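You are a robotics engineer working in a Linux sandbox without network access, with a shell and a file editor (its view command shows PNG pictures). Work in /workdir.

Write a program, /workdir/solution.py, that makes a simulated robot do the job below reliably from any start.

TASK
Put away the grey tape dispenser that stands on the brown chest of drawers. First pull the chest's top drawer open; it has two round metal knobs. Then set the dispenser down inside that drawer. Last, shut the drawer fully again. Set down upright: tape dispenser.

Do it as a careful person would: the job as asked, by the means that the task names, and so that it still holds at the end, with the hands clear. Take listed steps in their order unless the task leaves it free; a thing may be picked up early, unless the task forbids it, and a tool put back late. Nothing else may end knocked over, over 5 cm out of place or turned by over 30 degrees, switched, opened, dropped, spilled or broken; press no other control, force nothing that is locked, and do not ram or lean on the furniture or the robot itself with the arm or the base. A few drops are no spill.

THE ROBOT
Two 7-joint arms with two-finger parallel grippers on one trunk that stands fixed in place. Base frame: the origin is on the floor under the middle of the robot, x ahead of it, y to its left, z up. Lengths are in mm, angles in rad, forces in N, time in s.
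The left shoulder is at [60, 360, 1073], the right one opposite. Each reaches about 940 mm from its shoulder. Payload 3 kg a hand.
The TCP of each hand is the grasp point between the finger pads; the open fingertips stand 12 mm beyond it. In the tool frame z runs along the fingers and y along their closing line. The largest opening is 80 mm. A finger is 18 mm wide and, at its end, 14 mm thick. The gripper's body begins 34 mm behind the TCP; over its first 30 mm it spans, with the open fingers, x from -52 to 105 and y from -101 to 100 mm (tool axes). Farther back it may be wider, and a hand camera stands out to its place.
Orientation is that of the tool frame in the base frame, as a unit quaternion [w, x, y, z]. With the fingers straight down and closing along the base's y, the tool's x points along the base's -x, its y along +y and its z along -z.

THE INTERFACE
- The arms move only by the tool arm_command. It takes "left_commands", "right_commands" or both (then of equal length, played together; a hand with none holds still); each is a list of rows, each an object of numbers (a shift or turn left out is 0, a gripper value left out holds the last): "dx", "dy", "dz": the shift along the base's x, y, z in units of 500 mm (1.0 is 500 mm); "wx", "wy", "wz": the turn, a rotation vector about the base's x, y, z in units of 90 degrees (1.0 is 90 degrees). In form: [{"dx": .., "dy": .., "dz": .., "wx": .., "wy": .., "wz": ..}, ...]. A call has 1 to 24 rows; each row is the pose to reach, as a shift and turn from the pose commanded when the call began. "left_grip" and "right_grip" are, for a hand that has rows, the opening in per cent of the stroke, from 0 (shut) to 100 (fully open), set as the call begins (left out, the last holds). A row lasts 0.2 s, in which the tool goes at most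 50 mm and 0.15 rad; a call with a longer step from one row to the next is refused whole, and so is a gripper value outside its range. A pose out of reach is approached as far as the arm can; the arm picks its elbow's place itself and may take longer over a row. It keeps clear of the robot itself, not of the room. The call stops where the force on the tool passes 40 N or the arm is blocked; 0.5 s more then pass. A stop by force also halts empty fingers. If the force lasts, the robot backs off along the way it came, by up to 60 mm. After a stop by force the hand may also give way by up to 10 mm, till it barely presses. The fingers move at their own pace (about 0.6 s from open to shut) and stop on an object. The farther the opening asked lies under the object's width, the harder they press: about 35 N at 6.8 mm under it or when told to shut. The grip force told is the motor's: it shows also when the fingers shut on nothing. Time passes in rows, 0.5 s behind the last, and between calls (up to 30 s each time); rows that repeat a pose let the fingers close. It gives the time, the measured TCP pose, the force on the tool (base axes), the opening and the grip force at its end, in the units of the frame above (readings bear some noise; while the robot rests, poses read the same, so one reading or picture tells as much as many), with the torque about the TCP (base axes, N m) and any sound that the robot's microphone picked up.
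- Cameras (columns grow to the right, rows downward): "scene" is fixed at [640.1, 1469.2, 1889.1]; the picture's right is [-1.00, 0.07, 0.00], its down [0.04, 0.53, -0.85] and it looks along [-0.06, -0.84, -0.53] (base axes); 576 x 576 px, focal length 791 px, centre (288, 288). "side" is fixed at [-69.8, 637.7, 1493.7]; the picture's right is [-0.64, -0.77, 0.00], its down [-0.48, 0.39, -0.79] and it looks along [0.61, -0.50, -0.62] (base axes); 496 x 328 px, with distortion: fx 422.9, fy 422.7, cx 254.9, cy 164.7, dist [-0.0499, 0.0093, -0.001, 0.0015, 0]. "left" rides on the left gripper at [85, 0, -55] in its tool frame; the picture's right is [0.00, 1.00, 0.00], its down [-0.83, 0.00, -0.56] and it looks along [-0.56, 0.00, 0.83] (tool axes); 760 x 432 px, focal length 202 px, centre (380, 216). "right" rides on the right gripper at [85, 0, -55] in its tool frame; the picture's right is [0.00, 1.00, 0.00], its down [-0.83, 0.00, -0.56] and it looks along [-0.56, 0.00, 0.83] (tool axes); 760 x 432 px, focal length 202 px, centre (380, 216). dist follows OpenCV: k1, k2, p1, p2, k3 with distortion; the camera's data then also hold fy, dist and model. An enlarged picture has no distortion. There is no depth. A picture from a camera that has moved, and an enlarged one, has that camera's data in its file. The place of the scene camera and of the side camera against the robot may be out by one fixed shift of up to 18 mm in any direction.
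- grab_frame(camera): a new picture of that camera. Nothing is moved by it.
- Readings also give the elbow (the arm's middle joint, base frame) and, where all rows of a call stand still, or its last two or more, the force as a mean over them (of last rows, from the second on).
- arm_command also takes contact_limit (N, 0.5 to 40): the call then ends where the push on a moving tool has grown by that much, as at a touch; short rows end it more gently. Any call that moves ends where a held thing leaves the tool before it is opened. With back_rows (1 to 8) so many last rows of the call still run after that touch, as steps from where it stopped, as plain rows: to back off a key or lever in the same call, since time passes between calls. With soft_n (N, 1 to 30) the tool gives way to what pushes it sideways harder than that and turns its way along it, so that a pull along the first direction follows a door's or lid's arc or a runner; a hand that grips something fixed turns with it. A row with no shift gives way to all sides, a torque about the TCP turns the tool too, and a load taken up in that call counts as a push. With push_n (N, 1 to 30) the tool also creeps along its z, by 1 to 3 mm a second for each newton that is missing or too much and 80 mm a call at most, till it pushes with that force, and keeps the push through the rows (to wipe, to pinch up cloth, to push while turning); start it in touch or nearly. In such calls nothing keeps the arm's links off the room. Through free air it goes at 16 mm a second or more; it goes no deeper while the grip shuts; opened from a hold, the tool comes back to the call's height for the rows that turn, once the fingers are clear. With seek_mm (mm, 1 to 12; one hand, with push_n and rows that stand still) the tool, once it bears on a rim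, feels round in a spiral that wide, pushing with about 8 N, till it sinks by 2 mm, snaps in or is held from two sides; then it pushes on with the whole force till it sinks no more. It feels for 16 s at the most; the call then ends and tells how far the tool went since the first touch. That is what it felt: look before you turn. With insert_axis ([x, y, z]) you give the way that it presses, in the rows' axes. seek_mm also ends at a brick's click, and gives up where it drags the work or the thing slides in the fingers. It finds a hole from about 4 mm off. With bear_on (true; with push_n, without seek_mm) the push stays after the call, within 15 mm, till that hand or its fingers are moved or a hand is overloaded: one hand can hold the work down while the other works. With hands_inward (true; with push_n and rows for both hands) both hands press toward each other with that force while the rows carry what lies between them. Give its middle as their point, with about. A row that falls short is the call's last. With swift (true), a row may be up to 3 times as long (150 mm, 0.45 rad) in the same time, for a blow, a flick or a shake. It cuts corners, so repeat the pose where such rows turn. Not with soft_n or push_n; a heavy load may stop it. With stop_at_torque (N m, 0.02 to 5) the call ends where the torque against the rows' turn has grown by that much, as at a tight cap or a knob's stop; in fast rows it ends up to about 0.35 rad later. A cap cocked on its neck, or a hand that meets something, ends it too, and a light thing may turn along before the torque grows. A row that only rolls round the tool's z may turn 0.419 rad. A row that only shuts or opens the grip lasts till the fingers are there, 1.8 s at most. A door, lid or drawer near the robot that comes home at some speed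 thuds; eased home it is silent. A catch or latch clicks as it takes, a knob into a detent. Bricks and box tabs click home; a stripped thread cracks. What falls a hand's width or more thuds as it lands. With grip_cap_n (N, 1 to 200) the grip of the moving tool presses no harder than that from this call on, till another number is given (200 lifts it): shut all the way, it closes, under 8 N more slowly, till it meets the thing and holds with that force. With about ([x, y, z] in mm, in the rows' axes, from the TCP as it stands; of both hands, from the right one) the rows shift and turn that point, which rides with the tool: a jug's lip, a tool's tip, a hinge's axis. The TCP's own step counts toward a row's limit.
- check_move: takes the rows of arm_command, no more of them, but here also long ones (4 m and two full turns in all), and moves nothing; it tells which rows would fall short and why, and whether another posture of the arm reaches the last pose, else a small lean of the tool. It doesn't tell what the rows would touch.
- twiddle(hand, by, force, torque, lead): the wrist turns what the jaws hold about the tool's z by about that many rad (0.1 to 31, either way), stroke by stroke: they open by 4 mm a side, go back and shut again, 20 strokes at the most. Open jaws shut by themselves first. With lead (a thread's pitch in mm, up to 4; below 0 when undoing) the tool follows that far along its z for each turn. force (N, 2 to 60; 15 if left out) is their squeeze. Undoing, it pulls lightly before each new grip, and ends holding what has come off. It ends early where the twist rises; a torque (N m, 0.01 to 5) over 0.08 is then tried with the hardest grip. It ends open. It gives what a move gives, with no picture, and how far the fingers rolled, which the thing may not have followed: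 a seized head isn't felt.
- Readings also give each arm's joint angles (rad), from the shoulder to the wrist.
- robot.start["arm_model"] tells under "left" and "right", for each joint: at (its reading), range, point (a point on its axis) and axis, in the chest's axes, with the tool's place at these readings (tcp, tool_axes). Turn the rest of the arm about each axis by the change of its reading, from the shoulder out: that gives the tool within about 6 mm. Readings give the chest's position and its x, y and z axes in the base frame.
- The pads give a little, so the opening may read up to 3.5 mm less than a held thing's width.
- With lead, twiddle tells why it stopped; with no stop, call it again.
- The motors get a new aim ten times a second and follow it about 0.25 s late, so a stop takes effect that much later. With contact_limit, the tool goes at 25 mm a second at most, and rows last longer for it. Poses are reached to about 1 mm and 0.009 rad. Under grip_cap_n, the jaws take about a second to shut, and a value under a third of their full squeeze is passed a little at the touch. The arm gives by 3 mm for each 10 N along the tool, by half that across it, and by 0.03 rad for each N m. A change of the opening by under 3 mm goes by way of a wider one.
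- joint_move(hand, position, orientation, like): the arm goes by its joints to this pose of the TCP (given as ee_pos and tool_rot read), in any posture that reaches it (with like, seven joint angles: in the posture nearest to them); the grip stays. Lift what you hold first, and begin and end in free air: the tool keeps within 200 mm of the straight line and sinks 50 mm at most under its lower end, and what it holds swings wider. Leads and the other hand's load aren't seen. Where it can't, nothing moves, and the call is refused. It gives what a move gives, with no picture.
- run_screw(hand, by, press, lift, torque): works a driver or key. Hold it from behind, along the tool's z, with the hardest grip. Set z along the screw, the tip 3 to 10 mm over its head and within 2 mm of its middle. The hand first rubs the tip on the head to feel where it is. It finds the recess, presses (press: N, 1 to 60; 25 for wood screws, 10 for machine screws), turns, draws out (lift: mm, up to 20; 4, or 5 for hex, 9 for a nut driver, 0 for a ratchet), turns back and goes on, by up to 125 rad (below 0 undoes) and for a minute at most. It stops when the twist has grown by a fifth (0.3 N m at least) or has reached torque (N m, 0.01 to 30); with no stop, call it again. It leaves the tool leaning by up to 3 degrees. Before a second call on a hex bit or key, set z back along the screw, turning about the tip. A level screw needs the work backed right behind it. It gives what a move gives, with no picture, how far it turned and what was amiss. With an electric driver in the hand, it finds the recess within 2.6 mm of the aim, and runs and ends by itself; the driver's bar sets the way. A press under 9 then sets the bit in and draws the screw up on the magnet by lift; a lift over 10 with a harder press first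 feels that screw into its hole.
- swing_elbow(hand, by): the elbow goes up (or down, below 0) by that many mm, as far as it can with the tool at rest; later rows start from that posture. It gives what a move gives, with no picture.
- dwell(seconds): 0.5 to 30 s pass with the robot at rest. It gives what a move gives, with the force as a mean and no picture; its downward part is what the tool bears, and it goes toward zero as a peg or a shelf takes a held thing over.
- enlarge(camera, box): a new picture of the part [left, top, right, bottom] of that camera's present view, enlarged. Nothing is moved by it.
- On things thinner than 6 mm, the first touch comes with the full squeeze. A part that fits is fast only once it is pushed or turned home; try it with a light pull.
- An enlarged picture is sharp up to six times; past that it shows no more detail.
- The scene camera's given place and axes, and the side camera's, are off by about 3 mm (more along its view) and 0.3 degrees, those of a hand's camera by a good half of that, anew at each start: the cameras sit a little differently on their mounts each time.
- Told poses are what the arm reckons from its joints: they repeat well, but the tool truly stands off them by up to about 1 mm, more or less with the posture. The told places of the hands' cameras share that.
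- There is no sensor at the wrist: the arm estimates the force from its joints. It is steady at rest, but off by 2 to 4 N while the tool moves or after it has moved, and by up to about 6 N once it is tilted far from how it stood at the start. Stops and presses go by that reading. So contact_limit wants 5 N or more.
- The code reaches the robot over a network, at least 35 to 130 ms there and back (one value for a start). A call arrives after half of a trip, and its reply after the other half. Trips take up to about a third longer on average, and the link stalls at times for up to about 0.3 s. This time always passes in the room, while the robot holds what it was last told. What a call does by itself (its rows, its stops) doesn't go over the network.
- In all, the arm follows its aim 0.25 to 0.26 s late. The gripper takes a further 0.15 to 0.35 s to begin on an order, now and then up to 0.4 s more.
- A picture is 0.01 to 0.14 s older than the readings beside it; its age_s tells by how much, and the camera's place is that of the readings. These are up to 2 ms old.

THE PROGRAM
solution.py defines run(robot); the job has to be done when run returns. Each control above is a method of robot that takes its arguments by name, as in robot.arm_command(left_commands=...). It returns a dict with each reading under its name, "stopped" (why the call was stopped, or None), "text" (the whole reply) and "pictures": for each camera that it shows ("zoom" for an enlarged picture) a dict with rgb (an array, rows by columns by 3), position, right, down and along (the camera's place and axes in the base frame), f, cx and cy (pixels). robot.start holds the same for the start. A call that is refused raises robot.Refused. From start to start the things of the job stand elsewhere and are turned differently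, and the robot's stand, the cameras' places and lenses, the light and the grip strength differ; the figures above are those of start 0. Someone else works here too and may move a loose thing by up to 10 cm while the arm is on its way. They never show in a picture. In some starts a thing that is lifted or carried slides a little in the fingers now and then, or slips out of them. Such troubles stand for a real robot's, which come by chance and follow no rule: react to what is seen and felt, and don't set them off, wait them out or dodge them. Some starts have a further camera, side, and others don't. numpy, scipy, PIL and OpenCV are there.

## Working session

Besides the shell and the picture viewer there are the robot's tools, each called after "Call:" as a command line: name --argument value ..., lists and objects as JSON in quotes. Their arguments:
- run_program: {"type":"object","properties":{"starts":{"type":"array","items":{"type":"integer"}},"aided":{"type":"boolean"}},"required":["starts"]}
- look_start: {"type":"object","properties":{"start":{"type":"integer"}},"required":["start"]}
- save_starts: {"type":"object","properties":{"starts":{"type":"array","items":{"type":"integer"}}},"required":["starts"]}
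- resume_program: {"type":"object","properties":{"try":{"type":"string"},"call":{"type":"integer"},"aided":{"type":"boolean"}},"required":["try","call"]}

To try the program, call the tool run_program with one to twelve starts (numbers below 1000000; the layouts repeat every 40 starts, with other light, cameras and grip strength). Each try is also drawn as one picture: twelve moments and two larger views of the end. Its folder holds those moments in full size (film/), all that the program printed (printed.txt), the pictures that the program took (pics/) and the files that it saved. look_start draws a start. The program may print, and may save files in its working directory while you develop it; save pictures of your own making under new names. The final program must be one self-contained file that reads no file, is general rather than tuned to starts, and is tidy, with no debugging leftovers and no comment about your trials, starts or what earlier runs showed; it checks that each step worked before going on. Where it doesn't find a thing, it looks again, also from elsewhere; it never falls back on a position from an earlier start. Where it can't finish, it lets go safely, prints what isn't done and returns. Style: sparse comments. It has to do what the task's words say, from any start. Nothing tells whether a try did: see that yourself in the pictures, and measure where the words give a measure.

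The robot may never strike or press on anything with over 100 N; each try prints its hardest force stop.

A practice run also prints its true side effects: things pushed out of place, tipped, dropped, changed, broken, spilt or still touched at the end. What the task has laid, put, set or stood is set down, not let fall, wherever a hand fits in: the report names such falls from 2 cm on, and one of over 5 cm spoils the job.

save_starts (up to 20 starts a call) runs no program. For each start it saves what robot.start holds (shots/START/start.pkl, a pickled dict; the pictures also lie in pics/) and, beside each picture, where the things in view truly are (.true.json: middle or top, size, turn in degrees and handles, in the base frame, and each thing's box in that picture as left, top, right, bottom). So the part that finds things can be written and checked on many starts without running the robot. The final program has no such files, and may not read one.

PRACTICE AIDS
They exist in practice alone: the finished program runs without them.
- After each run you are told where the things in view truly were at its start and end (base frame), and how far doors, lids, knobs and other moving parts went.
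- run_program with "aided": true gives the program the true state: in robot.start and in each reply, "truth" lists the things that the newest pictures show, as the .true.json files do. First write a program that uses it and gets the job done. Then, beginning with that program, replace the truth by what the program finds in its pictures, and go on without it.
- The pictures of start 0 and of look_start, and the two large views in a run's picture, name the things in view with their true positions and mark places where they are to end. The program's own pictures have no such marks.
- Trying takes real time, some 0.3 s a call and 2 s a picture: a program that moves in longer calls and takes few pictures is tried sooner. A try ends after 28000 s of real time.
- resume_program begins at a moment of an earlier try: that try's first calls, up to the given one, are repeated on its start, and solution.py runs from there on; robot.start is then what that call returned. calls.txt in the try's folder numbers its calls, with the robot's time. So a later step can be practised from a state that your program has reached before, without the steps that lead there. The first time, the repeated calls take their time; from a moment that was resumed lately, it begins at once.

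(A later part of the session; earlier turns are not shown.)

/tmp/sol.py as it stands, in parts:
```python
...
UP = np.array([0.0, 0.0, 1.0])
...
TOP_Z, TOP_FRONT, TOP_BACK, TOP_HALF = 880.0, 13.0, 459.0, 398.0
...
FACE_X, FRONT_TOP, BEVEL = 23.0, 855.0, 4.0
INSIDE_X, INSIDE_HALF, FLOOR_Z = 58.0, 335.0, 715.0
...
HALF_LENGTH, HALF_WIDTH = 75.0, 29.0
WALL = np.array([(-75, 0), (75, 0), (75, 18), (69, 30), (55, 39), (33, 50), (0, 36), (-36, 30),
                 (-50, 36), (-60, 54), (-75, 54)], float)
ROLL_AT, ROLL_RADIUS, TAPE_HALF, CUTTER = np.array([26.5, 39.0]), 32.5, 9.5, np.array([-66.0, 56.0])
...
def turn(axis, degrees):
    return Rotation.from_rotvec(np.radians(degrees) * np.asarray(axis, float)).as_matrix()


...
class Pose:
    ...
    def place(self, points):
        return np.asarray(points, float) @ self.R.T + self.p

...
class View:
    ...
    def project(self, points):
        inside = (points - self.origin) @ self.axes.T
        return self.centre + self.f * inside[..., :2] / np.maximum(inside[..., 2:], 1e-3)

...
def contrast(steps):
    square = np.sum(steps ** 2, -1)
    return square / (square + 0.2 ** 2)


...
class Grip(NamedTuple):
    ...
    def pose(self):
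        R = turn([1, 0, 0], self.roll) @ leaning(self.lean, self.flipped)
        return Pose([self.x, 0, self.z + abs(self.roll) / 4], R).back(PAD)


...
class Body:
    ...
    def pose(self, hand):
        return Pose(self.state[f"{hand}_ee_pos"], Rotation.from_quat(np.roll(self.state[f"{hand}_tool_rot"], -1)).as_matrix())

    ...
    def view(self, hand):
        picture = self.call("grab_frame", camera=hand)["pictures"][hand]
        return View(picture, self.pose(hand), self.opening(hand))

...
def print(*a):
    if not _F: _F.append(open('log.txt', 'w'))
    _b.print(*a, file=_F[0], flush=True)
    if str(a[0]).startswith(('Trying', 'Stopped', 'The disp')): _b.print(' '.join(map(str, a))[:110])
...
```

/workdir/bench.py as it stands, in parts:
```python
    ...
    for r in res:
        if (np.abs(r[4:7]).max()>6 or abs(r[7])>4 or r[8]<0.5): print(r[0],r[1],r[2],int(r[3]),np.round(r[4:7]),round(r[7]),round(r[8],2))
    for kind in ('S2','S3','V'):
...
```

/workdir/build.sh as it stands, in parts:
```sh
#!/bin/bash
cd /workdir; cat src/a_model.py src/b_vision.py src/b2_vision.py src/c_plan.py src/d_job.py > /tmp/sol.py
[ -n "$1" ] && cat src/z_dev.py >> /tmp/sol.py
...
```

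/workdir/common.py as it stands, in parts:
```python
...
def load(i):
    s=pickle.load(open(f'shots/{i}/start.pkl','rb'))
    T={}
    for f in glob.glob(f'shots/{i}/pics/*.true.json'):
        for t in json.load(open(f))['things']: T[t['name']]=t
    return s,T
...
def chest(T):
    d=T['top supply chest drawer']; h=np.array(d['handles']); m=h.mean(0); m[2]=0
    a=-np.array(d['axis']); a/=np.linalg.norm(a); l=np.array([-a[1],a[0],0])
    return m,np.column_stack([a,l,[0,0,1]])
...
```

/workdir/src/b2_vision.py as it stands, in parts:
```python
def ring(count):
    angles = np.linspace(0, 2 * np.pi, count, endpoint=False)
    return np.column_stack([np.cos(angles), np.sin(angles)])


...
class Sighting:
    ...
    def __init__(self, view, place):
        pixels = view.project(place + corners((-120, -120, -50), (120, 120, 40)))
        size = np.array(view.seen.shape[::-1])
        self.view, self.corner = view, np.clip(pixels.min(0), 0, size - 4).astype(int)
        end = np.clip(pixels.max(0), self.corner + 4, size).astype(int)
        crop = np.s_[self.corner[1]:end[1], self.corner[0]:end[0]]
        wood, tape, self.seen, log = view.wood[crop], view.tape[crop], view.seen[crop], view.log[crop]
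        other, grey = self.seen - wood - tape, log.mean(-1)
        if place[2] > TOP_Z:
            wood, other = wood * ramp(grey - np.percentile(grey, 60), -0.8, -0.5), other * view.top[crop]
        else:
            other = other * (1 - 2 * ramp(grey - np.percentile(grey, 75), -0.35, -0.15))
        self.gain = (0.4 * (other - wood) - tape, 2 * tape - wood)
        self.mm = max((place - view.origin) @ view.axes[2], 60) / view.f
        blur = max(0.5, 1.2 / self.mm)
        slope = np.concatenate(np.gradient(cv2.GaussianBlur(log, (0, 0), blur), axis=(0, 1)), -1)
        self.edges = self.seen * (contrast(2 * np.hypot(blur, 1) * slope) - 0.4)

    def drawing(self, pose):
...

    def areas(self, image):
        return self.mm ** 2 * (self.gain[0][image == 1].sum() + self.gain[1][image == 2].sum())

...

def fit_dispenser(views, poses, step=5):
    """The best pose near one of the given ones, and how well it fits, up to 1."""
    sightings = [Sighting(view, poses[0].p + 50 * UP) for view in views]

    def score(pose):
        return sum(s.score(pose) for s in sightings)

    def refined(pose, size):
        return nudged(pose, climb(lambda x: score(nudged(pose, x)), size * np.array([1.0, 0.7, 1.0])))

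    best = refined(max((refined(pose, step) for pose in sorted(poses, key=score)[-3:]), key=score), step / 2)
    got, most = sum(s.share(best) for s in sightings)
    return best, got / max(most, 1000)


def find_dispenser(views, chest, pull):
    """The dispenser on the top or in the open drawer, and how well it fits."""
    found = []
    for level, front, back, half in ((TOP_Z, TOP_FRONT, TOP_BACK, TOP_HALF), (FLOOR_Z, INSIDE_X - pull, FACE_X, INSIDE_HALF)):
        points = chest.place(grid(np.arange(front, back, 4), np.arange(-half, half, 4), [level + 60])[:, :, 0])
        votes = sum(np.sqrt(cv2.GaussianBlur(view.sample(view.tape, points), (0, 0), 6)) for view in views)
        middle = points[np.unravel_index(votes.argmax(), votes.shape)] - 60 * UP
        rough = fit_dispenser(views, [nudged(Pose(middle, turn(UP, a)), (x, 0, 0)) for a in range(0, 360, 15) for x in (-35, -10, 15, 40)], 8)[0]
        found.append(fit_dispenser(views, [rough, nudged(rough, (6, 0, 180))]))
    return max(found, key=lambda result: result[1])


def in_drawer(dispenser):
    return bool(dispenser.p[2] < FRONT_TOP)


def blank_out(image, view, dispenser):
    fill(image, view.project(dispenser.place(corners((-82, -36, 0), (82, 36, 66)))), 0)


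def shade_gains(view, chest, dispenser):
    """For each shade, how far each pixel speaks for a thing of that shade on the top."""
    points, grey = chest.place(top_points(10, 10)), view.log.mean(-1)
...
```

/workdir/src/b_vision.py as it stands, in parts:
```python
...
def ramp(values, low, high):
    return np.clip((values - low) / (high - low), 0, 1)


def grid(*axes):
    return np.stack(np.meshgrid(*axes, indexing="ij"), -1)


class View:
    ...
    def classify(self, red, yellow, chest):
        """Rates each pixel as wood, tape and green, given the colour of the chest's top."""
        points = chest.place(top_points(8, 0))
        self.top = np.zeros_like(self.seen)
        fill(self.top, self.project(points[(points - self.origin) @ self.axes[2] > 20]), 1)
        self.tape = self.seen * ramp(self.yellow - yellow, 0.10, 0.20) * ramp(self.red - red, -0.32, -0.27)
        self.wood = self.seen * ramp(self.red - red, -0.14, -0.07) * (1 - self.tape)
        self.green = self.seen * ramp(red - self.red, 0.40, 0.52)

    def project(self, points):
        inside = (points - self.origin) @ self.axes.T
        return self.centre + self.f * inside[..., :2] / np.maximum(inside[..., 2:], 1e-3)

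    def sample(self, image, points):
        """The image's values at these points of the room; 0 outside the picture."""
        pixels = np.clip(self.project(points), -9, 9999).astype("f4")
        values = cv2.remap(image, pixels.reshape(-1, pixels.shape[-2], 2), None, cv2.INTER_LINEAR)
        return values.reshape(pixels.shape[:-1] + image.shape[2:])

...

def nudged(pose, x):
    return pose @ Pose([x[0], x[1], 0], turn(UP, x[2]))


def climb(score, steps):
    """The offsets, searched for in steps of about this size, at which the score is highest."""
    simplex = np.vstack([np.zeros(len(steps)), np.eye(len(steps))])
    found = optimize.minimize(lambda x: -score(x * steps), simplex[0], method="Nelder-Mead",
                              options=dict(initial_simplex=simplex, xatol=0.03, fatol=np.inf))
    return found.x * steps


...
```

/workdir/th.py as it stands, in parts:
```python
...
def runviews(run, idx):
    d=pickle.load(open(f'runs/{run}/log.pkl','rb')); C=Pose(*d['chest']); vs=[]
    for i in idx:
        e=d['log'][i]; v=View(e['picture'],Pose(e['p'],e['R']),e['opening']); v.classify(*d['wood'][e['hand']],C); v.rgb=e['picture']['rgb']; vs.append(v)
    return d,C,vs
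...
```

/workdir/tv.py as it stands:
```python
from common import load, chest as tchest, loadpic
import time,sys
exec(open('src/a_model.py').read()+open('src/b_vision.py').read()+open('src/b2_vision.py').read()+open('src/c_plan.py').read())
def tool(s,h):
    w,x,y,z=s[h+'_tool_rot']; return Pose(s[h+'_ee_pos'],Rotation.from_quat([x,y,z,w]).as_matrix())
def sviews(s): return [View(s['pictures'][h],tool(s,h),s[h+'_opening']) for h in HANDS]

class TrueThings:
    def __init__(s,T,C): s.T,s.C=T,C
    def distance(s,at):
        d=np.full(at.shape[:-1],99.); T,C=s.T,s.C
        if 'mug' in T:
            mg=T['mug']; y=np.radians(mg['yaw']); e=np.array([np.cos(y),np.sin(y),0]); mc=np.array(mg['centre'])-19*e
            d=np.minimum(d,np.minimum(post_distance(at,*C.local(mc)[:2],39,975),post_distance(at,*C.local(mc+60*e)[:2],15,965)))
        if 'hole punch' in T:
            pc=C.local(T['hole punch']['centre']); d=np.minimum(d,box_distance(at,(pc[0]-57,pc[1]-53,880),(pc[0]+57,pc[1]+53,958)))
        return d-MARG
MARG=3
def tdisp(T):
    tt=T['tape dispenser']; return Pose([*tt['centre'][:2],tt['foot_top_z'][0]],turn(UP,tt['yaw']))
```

```bash
cd /workdir && ls src runs | tail -22 | tr '\n' ' '; echo; grep -B3 -A3 "stopped in" runs/014_start12/log.txt | sed 's/ q \[[^]]*\]//' | cut -c1-200 | head -24
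cat > tlie.py <<'E'
from th import *
out=[]
for run in sys.argv[2:]:
    d=pickle.load(open(f'runs/{run}/log.pkl','rb')); n=len(d['log']); d,C,vs=runviews(run,[n-3,n-1])
    t=[t for t in d['log'][n-1]['truth'] if t['name']=='tape dispenser'][0]; row=[]
    if run==sys.argv[2]: print(t)
    for v in vs:
        c=v.project(np.array(t['centre'])); k=v.f/((np.array(t['centre'])-v.origin)@v.axes[2]); z=260/(260*k)
        M=np.array([[z,0,130-z*c[0]],[0,z,130-z*c[1]]])
        row+=[cv2.warpAffine(im,M,(260,260),flags=cv2.INTER_CUBIC) for im in (v.rgb[...,::-1].copy(),(np.dstack([v.tape,v.wood,v.seen*0.3])*255).astype('u1'))]
    out.append(np.hstack(row))
cv2.imwrite(sys.argv[1],np.vstack(out))
E
python tlie.py pics/lying.png 014_start6 014_start8 014_start11 014_start12 014_start13
```

```text
012_start35 013_start20 013_start3 013_start32 013_start35 013_start4 013_start5 014_start10 014_start11 014_start12 014_start13 014_start6 014_start8  src: a_model.py b2_vision.py b_vision.py c_plan.py d_job.py z_dev.py z_drop.py 
* spot_knob [696.47, 57.01, 766.35] 0.0s
* pass_knob <[696.6  59.1 766.8] 45.0> 0.2s
  25.3 arm_c r [695.6  56.7 768.4] F [ 0.8 -1.2  1.4] op 80.0  {'contact_limit': 12}  
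  26.5 arm_c r [694.   58.  769.3] F [ 0.4 -0.7  1.3] op 34.1  {'right_grip': 0} stopped in row 1 (right hand): the force on the tool passed its limit at 40 N (the readings are from after the stop); t
     TEXT ['stops so far: 1, the hardest at 40 N', 'stopped in row 1 (right hand): the force on the tool passed its limit at 40 N (the readings are from after the stop); the commanded pose is now the 
  27.6 arm_c r [692.8  57.3 769.1] F [-1.4 -2.4  1.5] op 34.4   stopped in row 3 (right hand): the held thing left the tool; the commanded pose is now the measured one 
     TEXT ['stops so far: 1, the hardest at 40 N', 'stopped in row 3 (right hand): the held thing left the tool; the commanded pose is now the measured one']
  28.9 arm_c r [692.8  57.3 769. ] F [3.1 0.7 0.6] op 34.1    
  30.2 arm_c r [692.5  56.9 769.2] F [ 0.1 -1.9 -0.3] op 79.7  {'right_grip': 100}  
  31.8 arm_c r [701.7  27.4 813.8] F [-0.4 -0.3  0.7] op 79.7    
{'name': 'tape dispenser', 'centre': [612.0, -79.0, 744.0], 'size': [150.0, 58.0, 72.0], 'yaw': -19.0, 'tilt': 90, 'foot_top_z': [715.0, 773.0]}
```

View /workdir/pics/lying.png

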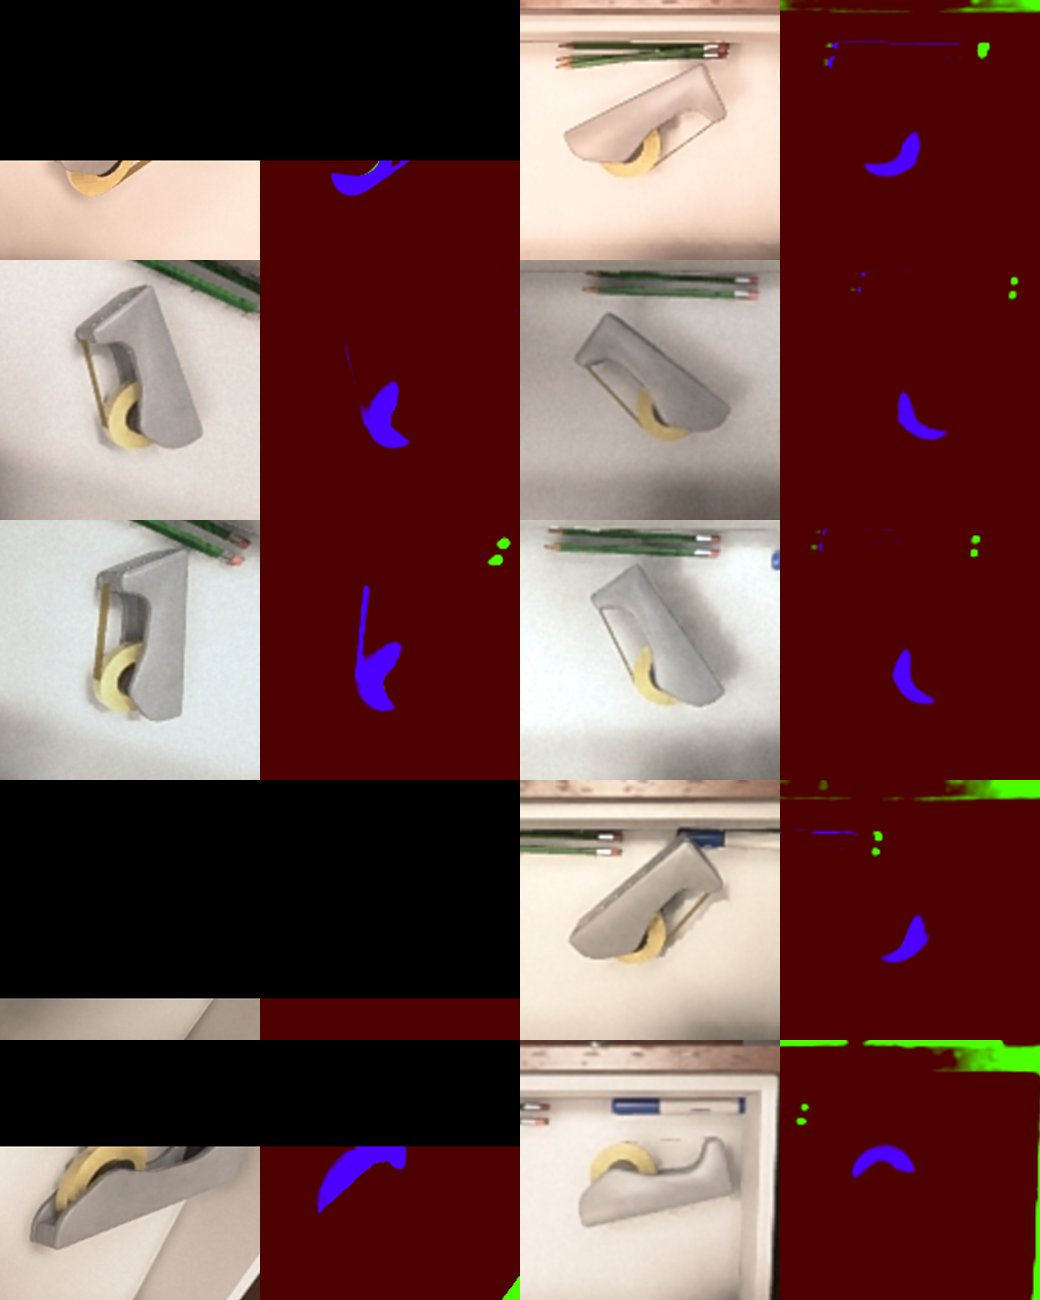

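```bash
cd /workdir && python - <<'E'
s=open('src/b_vision.py').read()
old=s[s.index("def nudged(pose, x):"):s.index("def climb")]
new='''def nudged(pose, x):
    return Pose(pose.p + turn(UP, pose.heading) @ [x[0], x[1], 0], turn(UP, x[2]) @ pose.R)


'''
s=s.replace(old,new)
open('src/b_vision.py','w').write(s)
s=open('src/b2_vision.py').read()
old=s[s.index("def find_dispenser("):s.index("def in_drawer")]
new='''def find_dispenser(views, chest, pull):
    """The dispenser, standing on the top or standing or lying in the open drawer, and how well it fits."""
    def seeds(level, front, back, half):
        points = chest.place(grid(np.arange(front, back, 4), np.arange(-half, half, 4), [level + 50])[:, :, 0])
        votes = sum(np.sqrt(cv2.GaussianBlur(view.sample(view.tape, points), (0, 0), 6)) for view in views)
        middle = points[np.unravel_index(votes.argmax(), votes.shape)] - 50 * UP
        return [nudged(Pose(middle, turn(UP, a)), (x, 0, 0)) for a in range(0, 360, 15) for x in (-35, -10, 15, 40)]

    found, inside = [], seeds(FLOOR_Z, INSIDE_X - pull, FACE_X + 60, INSIDE_HALF)
    for poses in (seeds(TOP_Z, TOP_FRONT, TOP_BACK, TOP_HALF), inside):
        rough = fit_dispenser(views, poses, 8)[0]
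        found.append(fit_dispenser(views, [rough, nudged(rough, (6, 0, 180))]))
    found += [fit_dispenser(views, [pose @ Pose([0, 55 * s, HALF_WIDTH], turn([s, 0, 0], 90)) for pose in inside], 8) for s in (-1, 1)]
    if DEBUG: print([round(f[1],2) for f in found])
    return max(found, key=lambda result: result[1])
DEBUG=0

def upright(dispenser):
    return dispenser.R[2, 2] > 0.9


'''
s=s.replace(old,new)
open('src/b2_vision.py','w').write(s)
E
cat > tlie2.py <<'E'
import th,tv
from th import *
tv.DEBUG=1
for run in sys.argv[1:]:
    d=pickle.load(open(f'runs/{run}/log.pkl','rb')); n=len(d['log']); d,C,vs=runviews(run,[n-3,n-2,n-1])
    t=[t for t in d['log'][n-1]['truth'] if t['name']=='tape dispenser'][0]
    for sub in (vs[:2],vs):
        t0=time.process_time(); P,fit=find_dispenser(sub,C,300)
        print(run,len(sub),'up',P.R[2,2].round(1),P.R[2,1].round(1),'err',(P.place([0,0,36])-t['centre']).round(1),round((P.heading-t['yaw']+180)%360-180,1),'fit',round(fit,2),'t %.1f'%(time.process_time()-t0))
E
python tlie2.py 014_start6 014_start8 014_start11 014_start12 014_start13 014_start10; grep -n "134.9" runs/013_start35/calls.txt
```

```text
[np.float64(0.37), np.float64(0.14), np.float64(0.24), np.float64(0.12)]
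014_start6 2 up 1.0 0.0 err [495.9  33.  172. ] -40.3 fit 0.37 t 1.1
[np.float64(0.37), np.float64(0.08), np.float64(0.15), np.float64(0.01)]
014_start6 3 up 1.0 0.0 err [495.9  33.  172. ] -40.3 fit 0.37 t 1.4
[np.float64(0.35), np.float64(0.19), np.float64(0.3), np.float64(0.47)]
014_start8 2 up 0.0 1.0 err [-0.2  2.  -0. ] 2.1 fit 0.47 t 1.0
[np.float64(0.35), np.float64(0.13), np.float64(0.26), np.float64(0.48)]
014_start8 3 up 0.0 1.0 err [-0.3  1.3 -0. ] 1.0 fit 0.48 t 1.4
[np.float64(0.49), np.float64(0.19), np.float64(0.27), np.float64(0.49)]
014_start11 2 up 1.0 0.0 err [ 324.  -341.1  172. ] -120.2 fit 0.49 t 1.2
[np.float64(0.49), np.float64(0.18), np.float64(0.28), np.float64(0.51)]
014_start11 3 up 0.0 1.0 err [-0.2  4.  -0. ] 1.5 fit 0.51 t 1.5
[np.float64(0.31), np.float64(0.25), np.float64(0.39), np.float64(0.17)]
014_start12 2 up 0.0 -1.0 err [ 0.5  3.5 -5. ] 1.0 fit 0.39 t 0.9
[np.float64(0.3), np.float64(0.23), np.float64(0.39), np.float64(0.1)]
014_start12 3 up 0.0 -1.0 err [ 0.8  2.7 -5. ] 0.3 fit 0.39 t 1.3
[np.float64(0.36), np.float64(0.11), np.float64(0.33), np.float64(0.32)]
014_start13 2 up 1.0 0.0 err [633. -91. 172.] -19.3 fit 0.36 t 1.0
[np.float64(0.35), np.float64(0.05), np.float64(0.16), np.float64(0.21)]
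014_start13 3 up 1.0 0.0 err [629.8 -94.7 172. ] -12.6 fit 0.35 t 1.5
[np.float64(0.48), np.float64(0.81), np.float64(0.42), np.float64(0.32)]
014_start10 2 up 1.0 0.0 err [ 0.7 -4.   0. ] 0.0 fit 0.81 t 1.0
[np.float64(0.49), np.float64(0.74), np.float64(0.39), np.float64(0.42)]
014_start10 3 up 1.0 0.0 err [-0.5 -3.4  0. ] -1.2 fit 0.74 t 1.5
64:64 134.9 s arm_command
```

```bash
cd /workdir && python - <<'E'
s=open('src/b2_vision.py').read()
s=s.replace('''        wood, tape, self.seen, log = view.wood[crop], view.tape[crop], view.seen[crop], view.log[crop]
        other, grey = self.seen - wood - tape, log.mean(-1)
''','''        wood, tape, self.seen, log = view.wood[crop] + view.green[crop], view.tape[crop], view.seen[crop], view.log[crop]
        other, grey, self.tape = self.seen - wood - tape, log.mean(-1), tape
''')
s=s.replace("other = other * (1 - 2 * ramp(grey - np.percentile(grey, 75), -0.35, -0.15))","other = other * (1 - 1.5 * ramp(grey - np.percentile(grey, 75), -0.3, -0.1))")
old=s[s.index("    def areas(self, image):"):s.index("def fit_dispenser")]
new='''    def outline(self, image):
        return cv2.morphologyEx(image, cv2.MORPH_GRADIENT, cv2.getStructuringElement(cv2.MORPH_CROSS, (3, 3))) > 0

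    def score(self, pose):
        image = self.drawing(pose)
        areas = self.gain[0][image == 1].sum() + self.gain[1][image == 2].sum()
        return self.mm ** 2 * areas + 4 * self.mm * self.edges[self.outline(image)].sum()

    def share(self, pose):
        image = self.drawing(pose); o=self.outline(image); t=(image==2)*self.seen
        return np.array([[self.mm**2*np.minimum(t,self.tape).sum(), self.mm**2*t.sum()],
                         [self.mm**2*np.minimum(t,self.tape).sum(), self.mm**2*np.maximum(t,self.tape*(image>0)).sum()],
                         [self.mm*(self.edges+0.4*self.seen)[o].sum(), self.mm*self.seen[o].sum()],
                         [self.mm**2*self.gain[0][image==1].sum()/0.4, self.mm**2*self.seen[image==1].sum()]])


'''
s=s.replace(old,new)
s=s.replace("    got, most = sum(s.share(best) for s in sightings)\n    return best, got / max(most, 1000)","    got, most = sum(s.share(best) for s in sightings).T\n    f=got/np.maximum(most,200); best.f=np.append(f,score(best)/1000).round(2)\n    return best, np.sqrt(f[1]*f[2])")
s=s.replace("    if DEBUG: print([round(f[1],2) for f in found])","    if DEBUG: print(*[str(f[0].f.tolist()) for f in found])")
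open('src/b2_vision.py','w').write(s)
s=open('src/b_vision.py').read()
old=s[s.index("        self.tape = self.seen * ramp(self.yellow"):s.index("    def project")]
new='''        self.green = self.seen * ramp(red - self.red, 0.40, 0.52)
        self.tape = self.seen * ramp(self.yellow - yellow, 0.10, 0.20) * ramp(self.red - red, -0.32, -0.27)
        self.tape *= 1 - cv2.dilate(self.green, np.ones((5, 5)))
        self.wood = self.seen * ramp(self.red - red, -0.14, -0.07) * (1 - self.tape)

'''
s=s.replace(old,new)
open('src/b_vision.py','w').write(s)
E
python tlie2.py 014_start6 014_start8 014_start11 014_start12 014_start13 014_start10
```

```text
[0.0, 0.0, 0.0, 0.0, 0.0] [0.38, 0.37, 0.29, -0.01, 3.25] [0.61, 0.58, 0.7, 0.19, 5.49] [0.57, 0.53, 0.34, -0.17, 2.67]
014_start6 2 up 0.0 -1.0 err [-0.9  0.8  0. ] 0.1 fit 0.63 t 1.0
[0.0, 0.0, 0.0, 0.0, 0.0] [0.35, 0.34, 0.26, -0.03, 3.77] [0.61, 0.58, 0.64, 0.12, 7.59] [0.57, 0.54, 0.32, -0.22, 2.89]
014_start6 3 up 0.0 -1.0 err [-0.4  0.4  0. ] -0.2 fit 0.61 t 1.5
[0.0, 0.0, 0.0, 0.0, 0.0] [0.16, 0.15, 0.41, 0.37, 4.76] [0.27, 0.24, 0.49, 0.66, 7.14] [0.58, 0.57, 0.65, 0.72, 10.55]
014_start8 2 up 0.0 1.0 err [-0.2  2.3 -0. ] 1.7 fit 0.6 t 1.1
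[0.0, 0.0, 0.0, 0.0, 0.0] [0.24, 0.23, 0.29, 0.32, 5.74] [0.28, 0.26, 0.46, 0.63, 9.2] [0.56, 0.54, 0.64, 0.75, 14.76]
014_start8 3 up 0.0 1.0 err [-0.3  1.4 -0. ] 1.1 fit 0.59 t 1.4
[0.0, 0.0, 0.62, 0.66, 3.12] [0.2, 0.18, 0.33, 0.3, 4.48] [0.33, 0.32, 0.44, 0.6, 7.03] [0.7, 0.68, 0.61, 0.63, 11.4]
014_start11 2 up 0.0 1.0 err [ 0.2  3.5 -0. ] 2.3 fit 0.65 t 1.0
[0.0, 0.0, 0.62, 0.66, 3.12] [0.21, 0.19, 0.3, 0.33, 5.71] [0.31, 0.31, 0.39, 0.66, 9.3] [0.66, 0.64, 0.56, 0.68, 15.03]
014_start11 3 up 0.0 1.0 err [-0.4  3.6 -0. ] 1.2 fit 0.6 t 1.4
[0.0, 0.0, 0.0, 0.0, 0.0] [0.24, 0.22, 0.44, 0.47, 3.21] [0.62, 0.6, 0.65, 0.55, 4.83] [0.08, 0.07, 0.59, 0.54, 2.88]
014_start12 2 up 0.0 -1.0 err [ 0.4  3.4 -5. ] 1.0 fit 0.62 t 0.9
[0.0, 0.0, 0.0, 0.0, 0.0] [0.23, 0.22, 0.45, 0.47, 5.98] [0.6, 0.58, 0.65, 0.59, 8.66] [0.09, 0.09, 0.57, 0.48, 4.91]
014_start12 3 up 0.0 -1.0 err [ 0.9  2.5 -5. ] 0.5 fit 0.61 t 1.4
[0.02, 0.02, 0.26, -0.86, -3.52] [0.28, 0.26, 0.3, 0.13, 2.84] [0.31, 0.31, 0.36, 0.66, 4.47] [0.52, 0.49, 0.55, 0.57, 8.37]
014_start13 2 up 0.0 1.0 err [0.7 0.8 0. ] 0.7 fit 0.52 t 0.9
[0.02, 0.02, 0.26, -0.86, -3.52] [0.28, 0.26, 0.29, -0.04, 3.11] [0.26, 0.26, 0.34, 0.46, 4.45] [0.54, 0.52, 0.53, 0.37, 9.89]
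014_start13 3 up 0.0 1.0 err [0.7 1.5 0. ] 0.4 fit 0.53 t 1.4
[0.01, 0.01, 0.62, 0.78, 3.35] [0.89, 0.83, 0.7, 0.73, 18.11] [0.85, 0.57, 0.43, 0.29, 6.17] [0.78, 0.63, 0.43, 0.23, 5.85]
014_start10 2 up 1.0 0.0 err [ 0.5 -3.9  0. ] 0.1 fit 0.76 t 0.9
[0.01, 0.01, 0.63, 0.78, 3.55] [0.84, 0.78, 0.67, 0.63, 23.61] [0.71, 0.48, 0.46, 0.31, 8.44] [0.76, 0.64, 0.44, 0.33, 9.05]
014_start10 3 up 1.0 0.0 err [ 0.3 -4.1  0. ] 0.4 fit 0.72 t 1.3
```

```bash
cd /workdir && cat > tlie3.py <<'E'
from th import *
out=[]
for run in sys.argv[1:]:
    d=pickle.load(open(f'runs/{run}/log.pkl','rb')); n=len(d['log']); d,C,vs=runviews(run,[n-3,n-2,n-1])
    t=[t for t in d['log'][n-1]['truth'] if t['name']=='tape dispenser'][0]
    P,fit=find_dispenser(vs,C,300); R=turn(UP,t['yaw']-P.heading)@P.R; P=Pose(np.array(t['centre'])-36*R[:,2],R); s=np.sign(P.R[2,1]); v=vs[-1]; row=[]
    for y in (29,9.5):
        g=grid(np.arange(85,-15,-0.33),np.arange(-90,90,0.33)); pts=np.dstack([g[...,1],np.full(g.shape[:2],y*s),g[...,0]])
        im=v.sample(v.rgb[...,::-1].copy(),P.place(pts)); px=lambda a:np.column_stack([(a[:,0]+90)/0.33,(85-a[:,1])/0.33]).astype(np.int32)
        if y==29: cv2.polylines(im,[px(WALL)],True,(0,0,255),1)
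        else:
            for r in (ROLL_RADIUS,16): cv2.polylines(im,[px(ROLL_AT+r*ring(40))],True,(255,0,0),1)
            cv2.polylines(im,[px(np.array([CUTTER,ROLL_AT+(-5,ROLL_RADIUS)]))],False,(255,0,0),1)
        row.append(im)
    out.append(np.hstack(row))
cv2.imwrite('pics/lying.png',np.vstack(out))
E
python tlie3.py 014_start6 014_start8 014_start11
```

```text
(no output)
```

View /workdir/pics/lying.png

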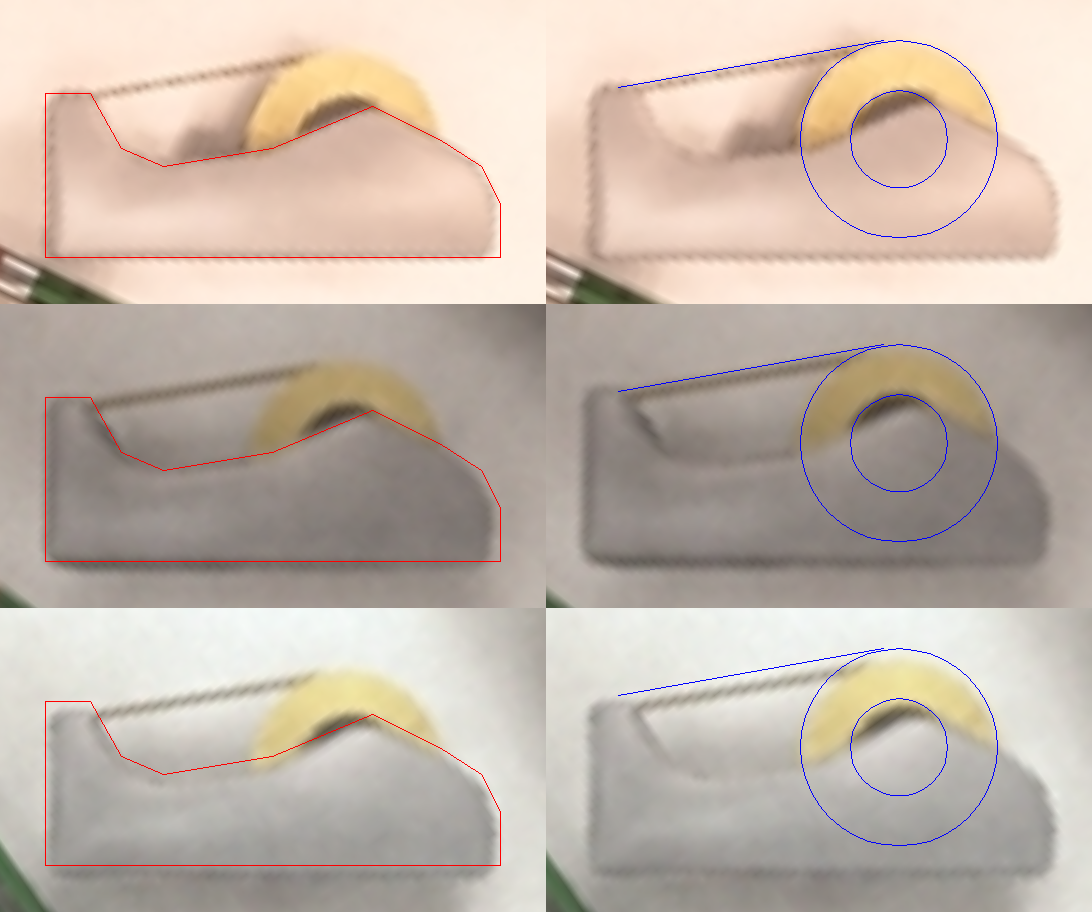

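```bash
cd /workdir && python - <<'E'
s=open('src/b2_vision.py').read()
old=s[s.index("    def outline(self, image):"):s.index("def fit_dispenser")]
new='''    def score(self, pose):
        image = self.drawing(pose)
        areas = self.gain[0][image == 1].sum() + self.gain[1][image == 2].sum()
        return self.mm ** 2 * areas + 4 * self.mm * (self.edges - 0.4 * self.seen)[borders(image)].sum()

    def shares(self, pose):
        """How much of the drawing's tape and of its borders the picture bears out, and how much there is."""
        image = self.drawing(pose)
        drawn, line = (image == 2) * self.seen, borders(image)
        tape = np.array([np.minimum(drawn, self.tape).sum(), np.maximum(drawn, self.tape * (image > 0)).sum()])
        return np.array([self.mm ** 2 * tape, self.mm * np.array([self.edges[line].sum(), self.seen[line].sum()])])


def borders(image):
    return cv2.morphologyEx(image, cv2.MORPH_GRADIENT, cv2.getStructuringElement(cv2.MORPH_CROSS, (3, 3))) > 0


'''
s=s.replace(old,new)
s=s.replace("self.edges = self.seen * (contrast(2 * np.hypot(blur, 1) * slope) - 0.4)","self.edges = self.seen * contrast(2 * np.hypot(blur, 1) * slope)")
s=s.replace("    got, most = sum(s.share(best) for s in sightings).T\n    f=got/np.maximum(most,200); best.f=np.append(f,score(best)/1000).round(2)\n    return best, np.sqrt(f[1]*f[2])","    borne_out, drawn = sum(s.shares(best) for s in sightings).T\n    return best, np.sqrt(np.prod(borne_out / np.maximum(drawn, 200)))")
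s=s.replace("    if DEBUG: print(*[str(f[0].f.tolist()) for f in found])\n","").replace("DEBUG=0\n","\n")
open('src/b2_vision.py','w').write(s)
E
sed -i 's/or r\[8\]<0.5)/or r[8]<0.55)/' bench.py
cat > solution.py <<'E'
def run(robot):
    robot.arm_command(right_commands=[{}], right_grip=100)
    robot.arm_command(right_commands=[{"dz": 0.06 * k} for k in range(1, 8)])
E
export OMP_NUM_THREADS=1 OPENBLAS_NUM_THREADS=1; python bench.py SV 01 | uniq -w 22
```

```text
V 011_start24 12 880 [ 7. -2.  0.] 0 0.84
S2 011_start24 15 880 [ 8.  0. -0.] -1 0.71
V 013_start4 12 880 [7. 0. 0.] 1 0.69
S2 880 61 med|e| [1.1 1.1 0.4] p95 [3.2 3.  1.9] fit min/med 0.67 0.75 t 1.21
S2 715 2 med|e| [2.5 1.2 0.2] p95 [3.3 1.9 0.4] fit min/med 0.63 0.69 t 1.07
S3 880 61 med|e| [1.1 0.8 0.5] p95 [3.3 2.9 1.1] fit min/med 0.71 0.77 t 1.7
S3 715 2 med|e| [2.4 1.4 0.4] p95 [3.3 2.2 0.4] fit min/med 0.66 0.69 t 1.56
V 880 266 med|e| [1.4 0.8 0.4] p95 [4.4 2.7 1.1] fit min/med 0.57 0.83 t 0.09
V 715 38 med|e| [1.9 0.8 0.3] p95 [5.2 2.1 1.1] fit min/med 0.73 0.77 t 0.04
```

Call:
resume_program --try "013_start35" --call 64 --aided true

```text
start 35: the program ran to its end; ended at 139 s after 2 calls; force stops 0; side effects: none; picture: runs/015_start35/film.png
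truly, at the start (base frame, mm): top supply chest drawer middle [852.0, 4.0, 749.0], slid to 0.0 (shut 0.0, open 343.0); tape dispenser middle [831.0, -22.0, 916.0], turned -69.0 degrees; mug middle [659.0, 262.0, 927.0], turned -115.0 degrees; hole punch lever middle [874.0, 293.0, 938.0], turned to -0.0 degrees (shut 0.0, open 16.0); hole punch middle [866.0, 301.0, 899.0], turned 45.0 degrees
truly, at the end (base frame, mm): top supply chest drawer middle [641.0, -207.0, 749.0], slid to 298.5 (shut 0.0, open 343.0); tape dispenser middle [676.0, -183.0, 751.0], turned -90.0 degrees; top supply chest drawer inside top [684.0, -164.0, 715.0], turned -45.0 degrees; pencil middle [536.0, -235.0, 726.0], turned -47.0 degrees; pencil middle [536.0, -235.0, 719.0], turned -47.0 degrees; pencil middle [524.0, -245.0, 719.0], turned -47.0 degrees; marker pen middle [392.0, -85.0, 724.0], turned -41.0 degrees
truly, parts that move: top supply chest drawer slides from 0 (shut) to 343 (open) mm: 0 at the start, 0 to 298.5 on the way, 298.5 at the end; hole punch lever turns from 0 (shut) to 16 (open) degrees: -0 at the start, -0 to -0 on the way, -0 at the end; second supply chest drawer slides from 0 (shut) to 343 (open) mm: 0 at the start, 0 to 0 on the way, 0 at the end
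```

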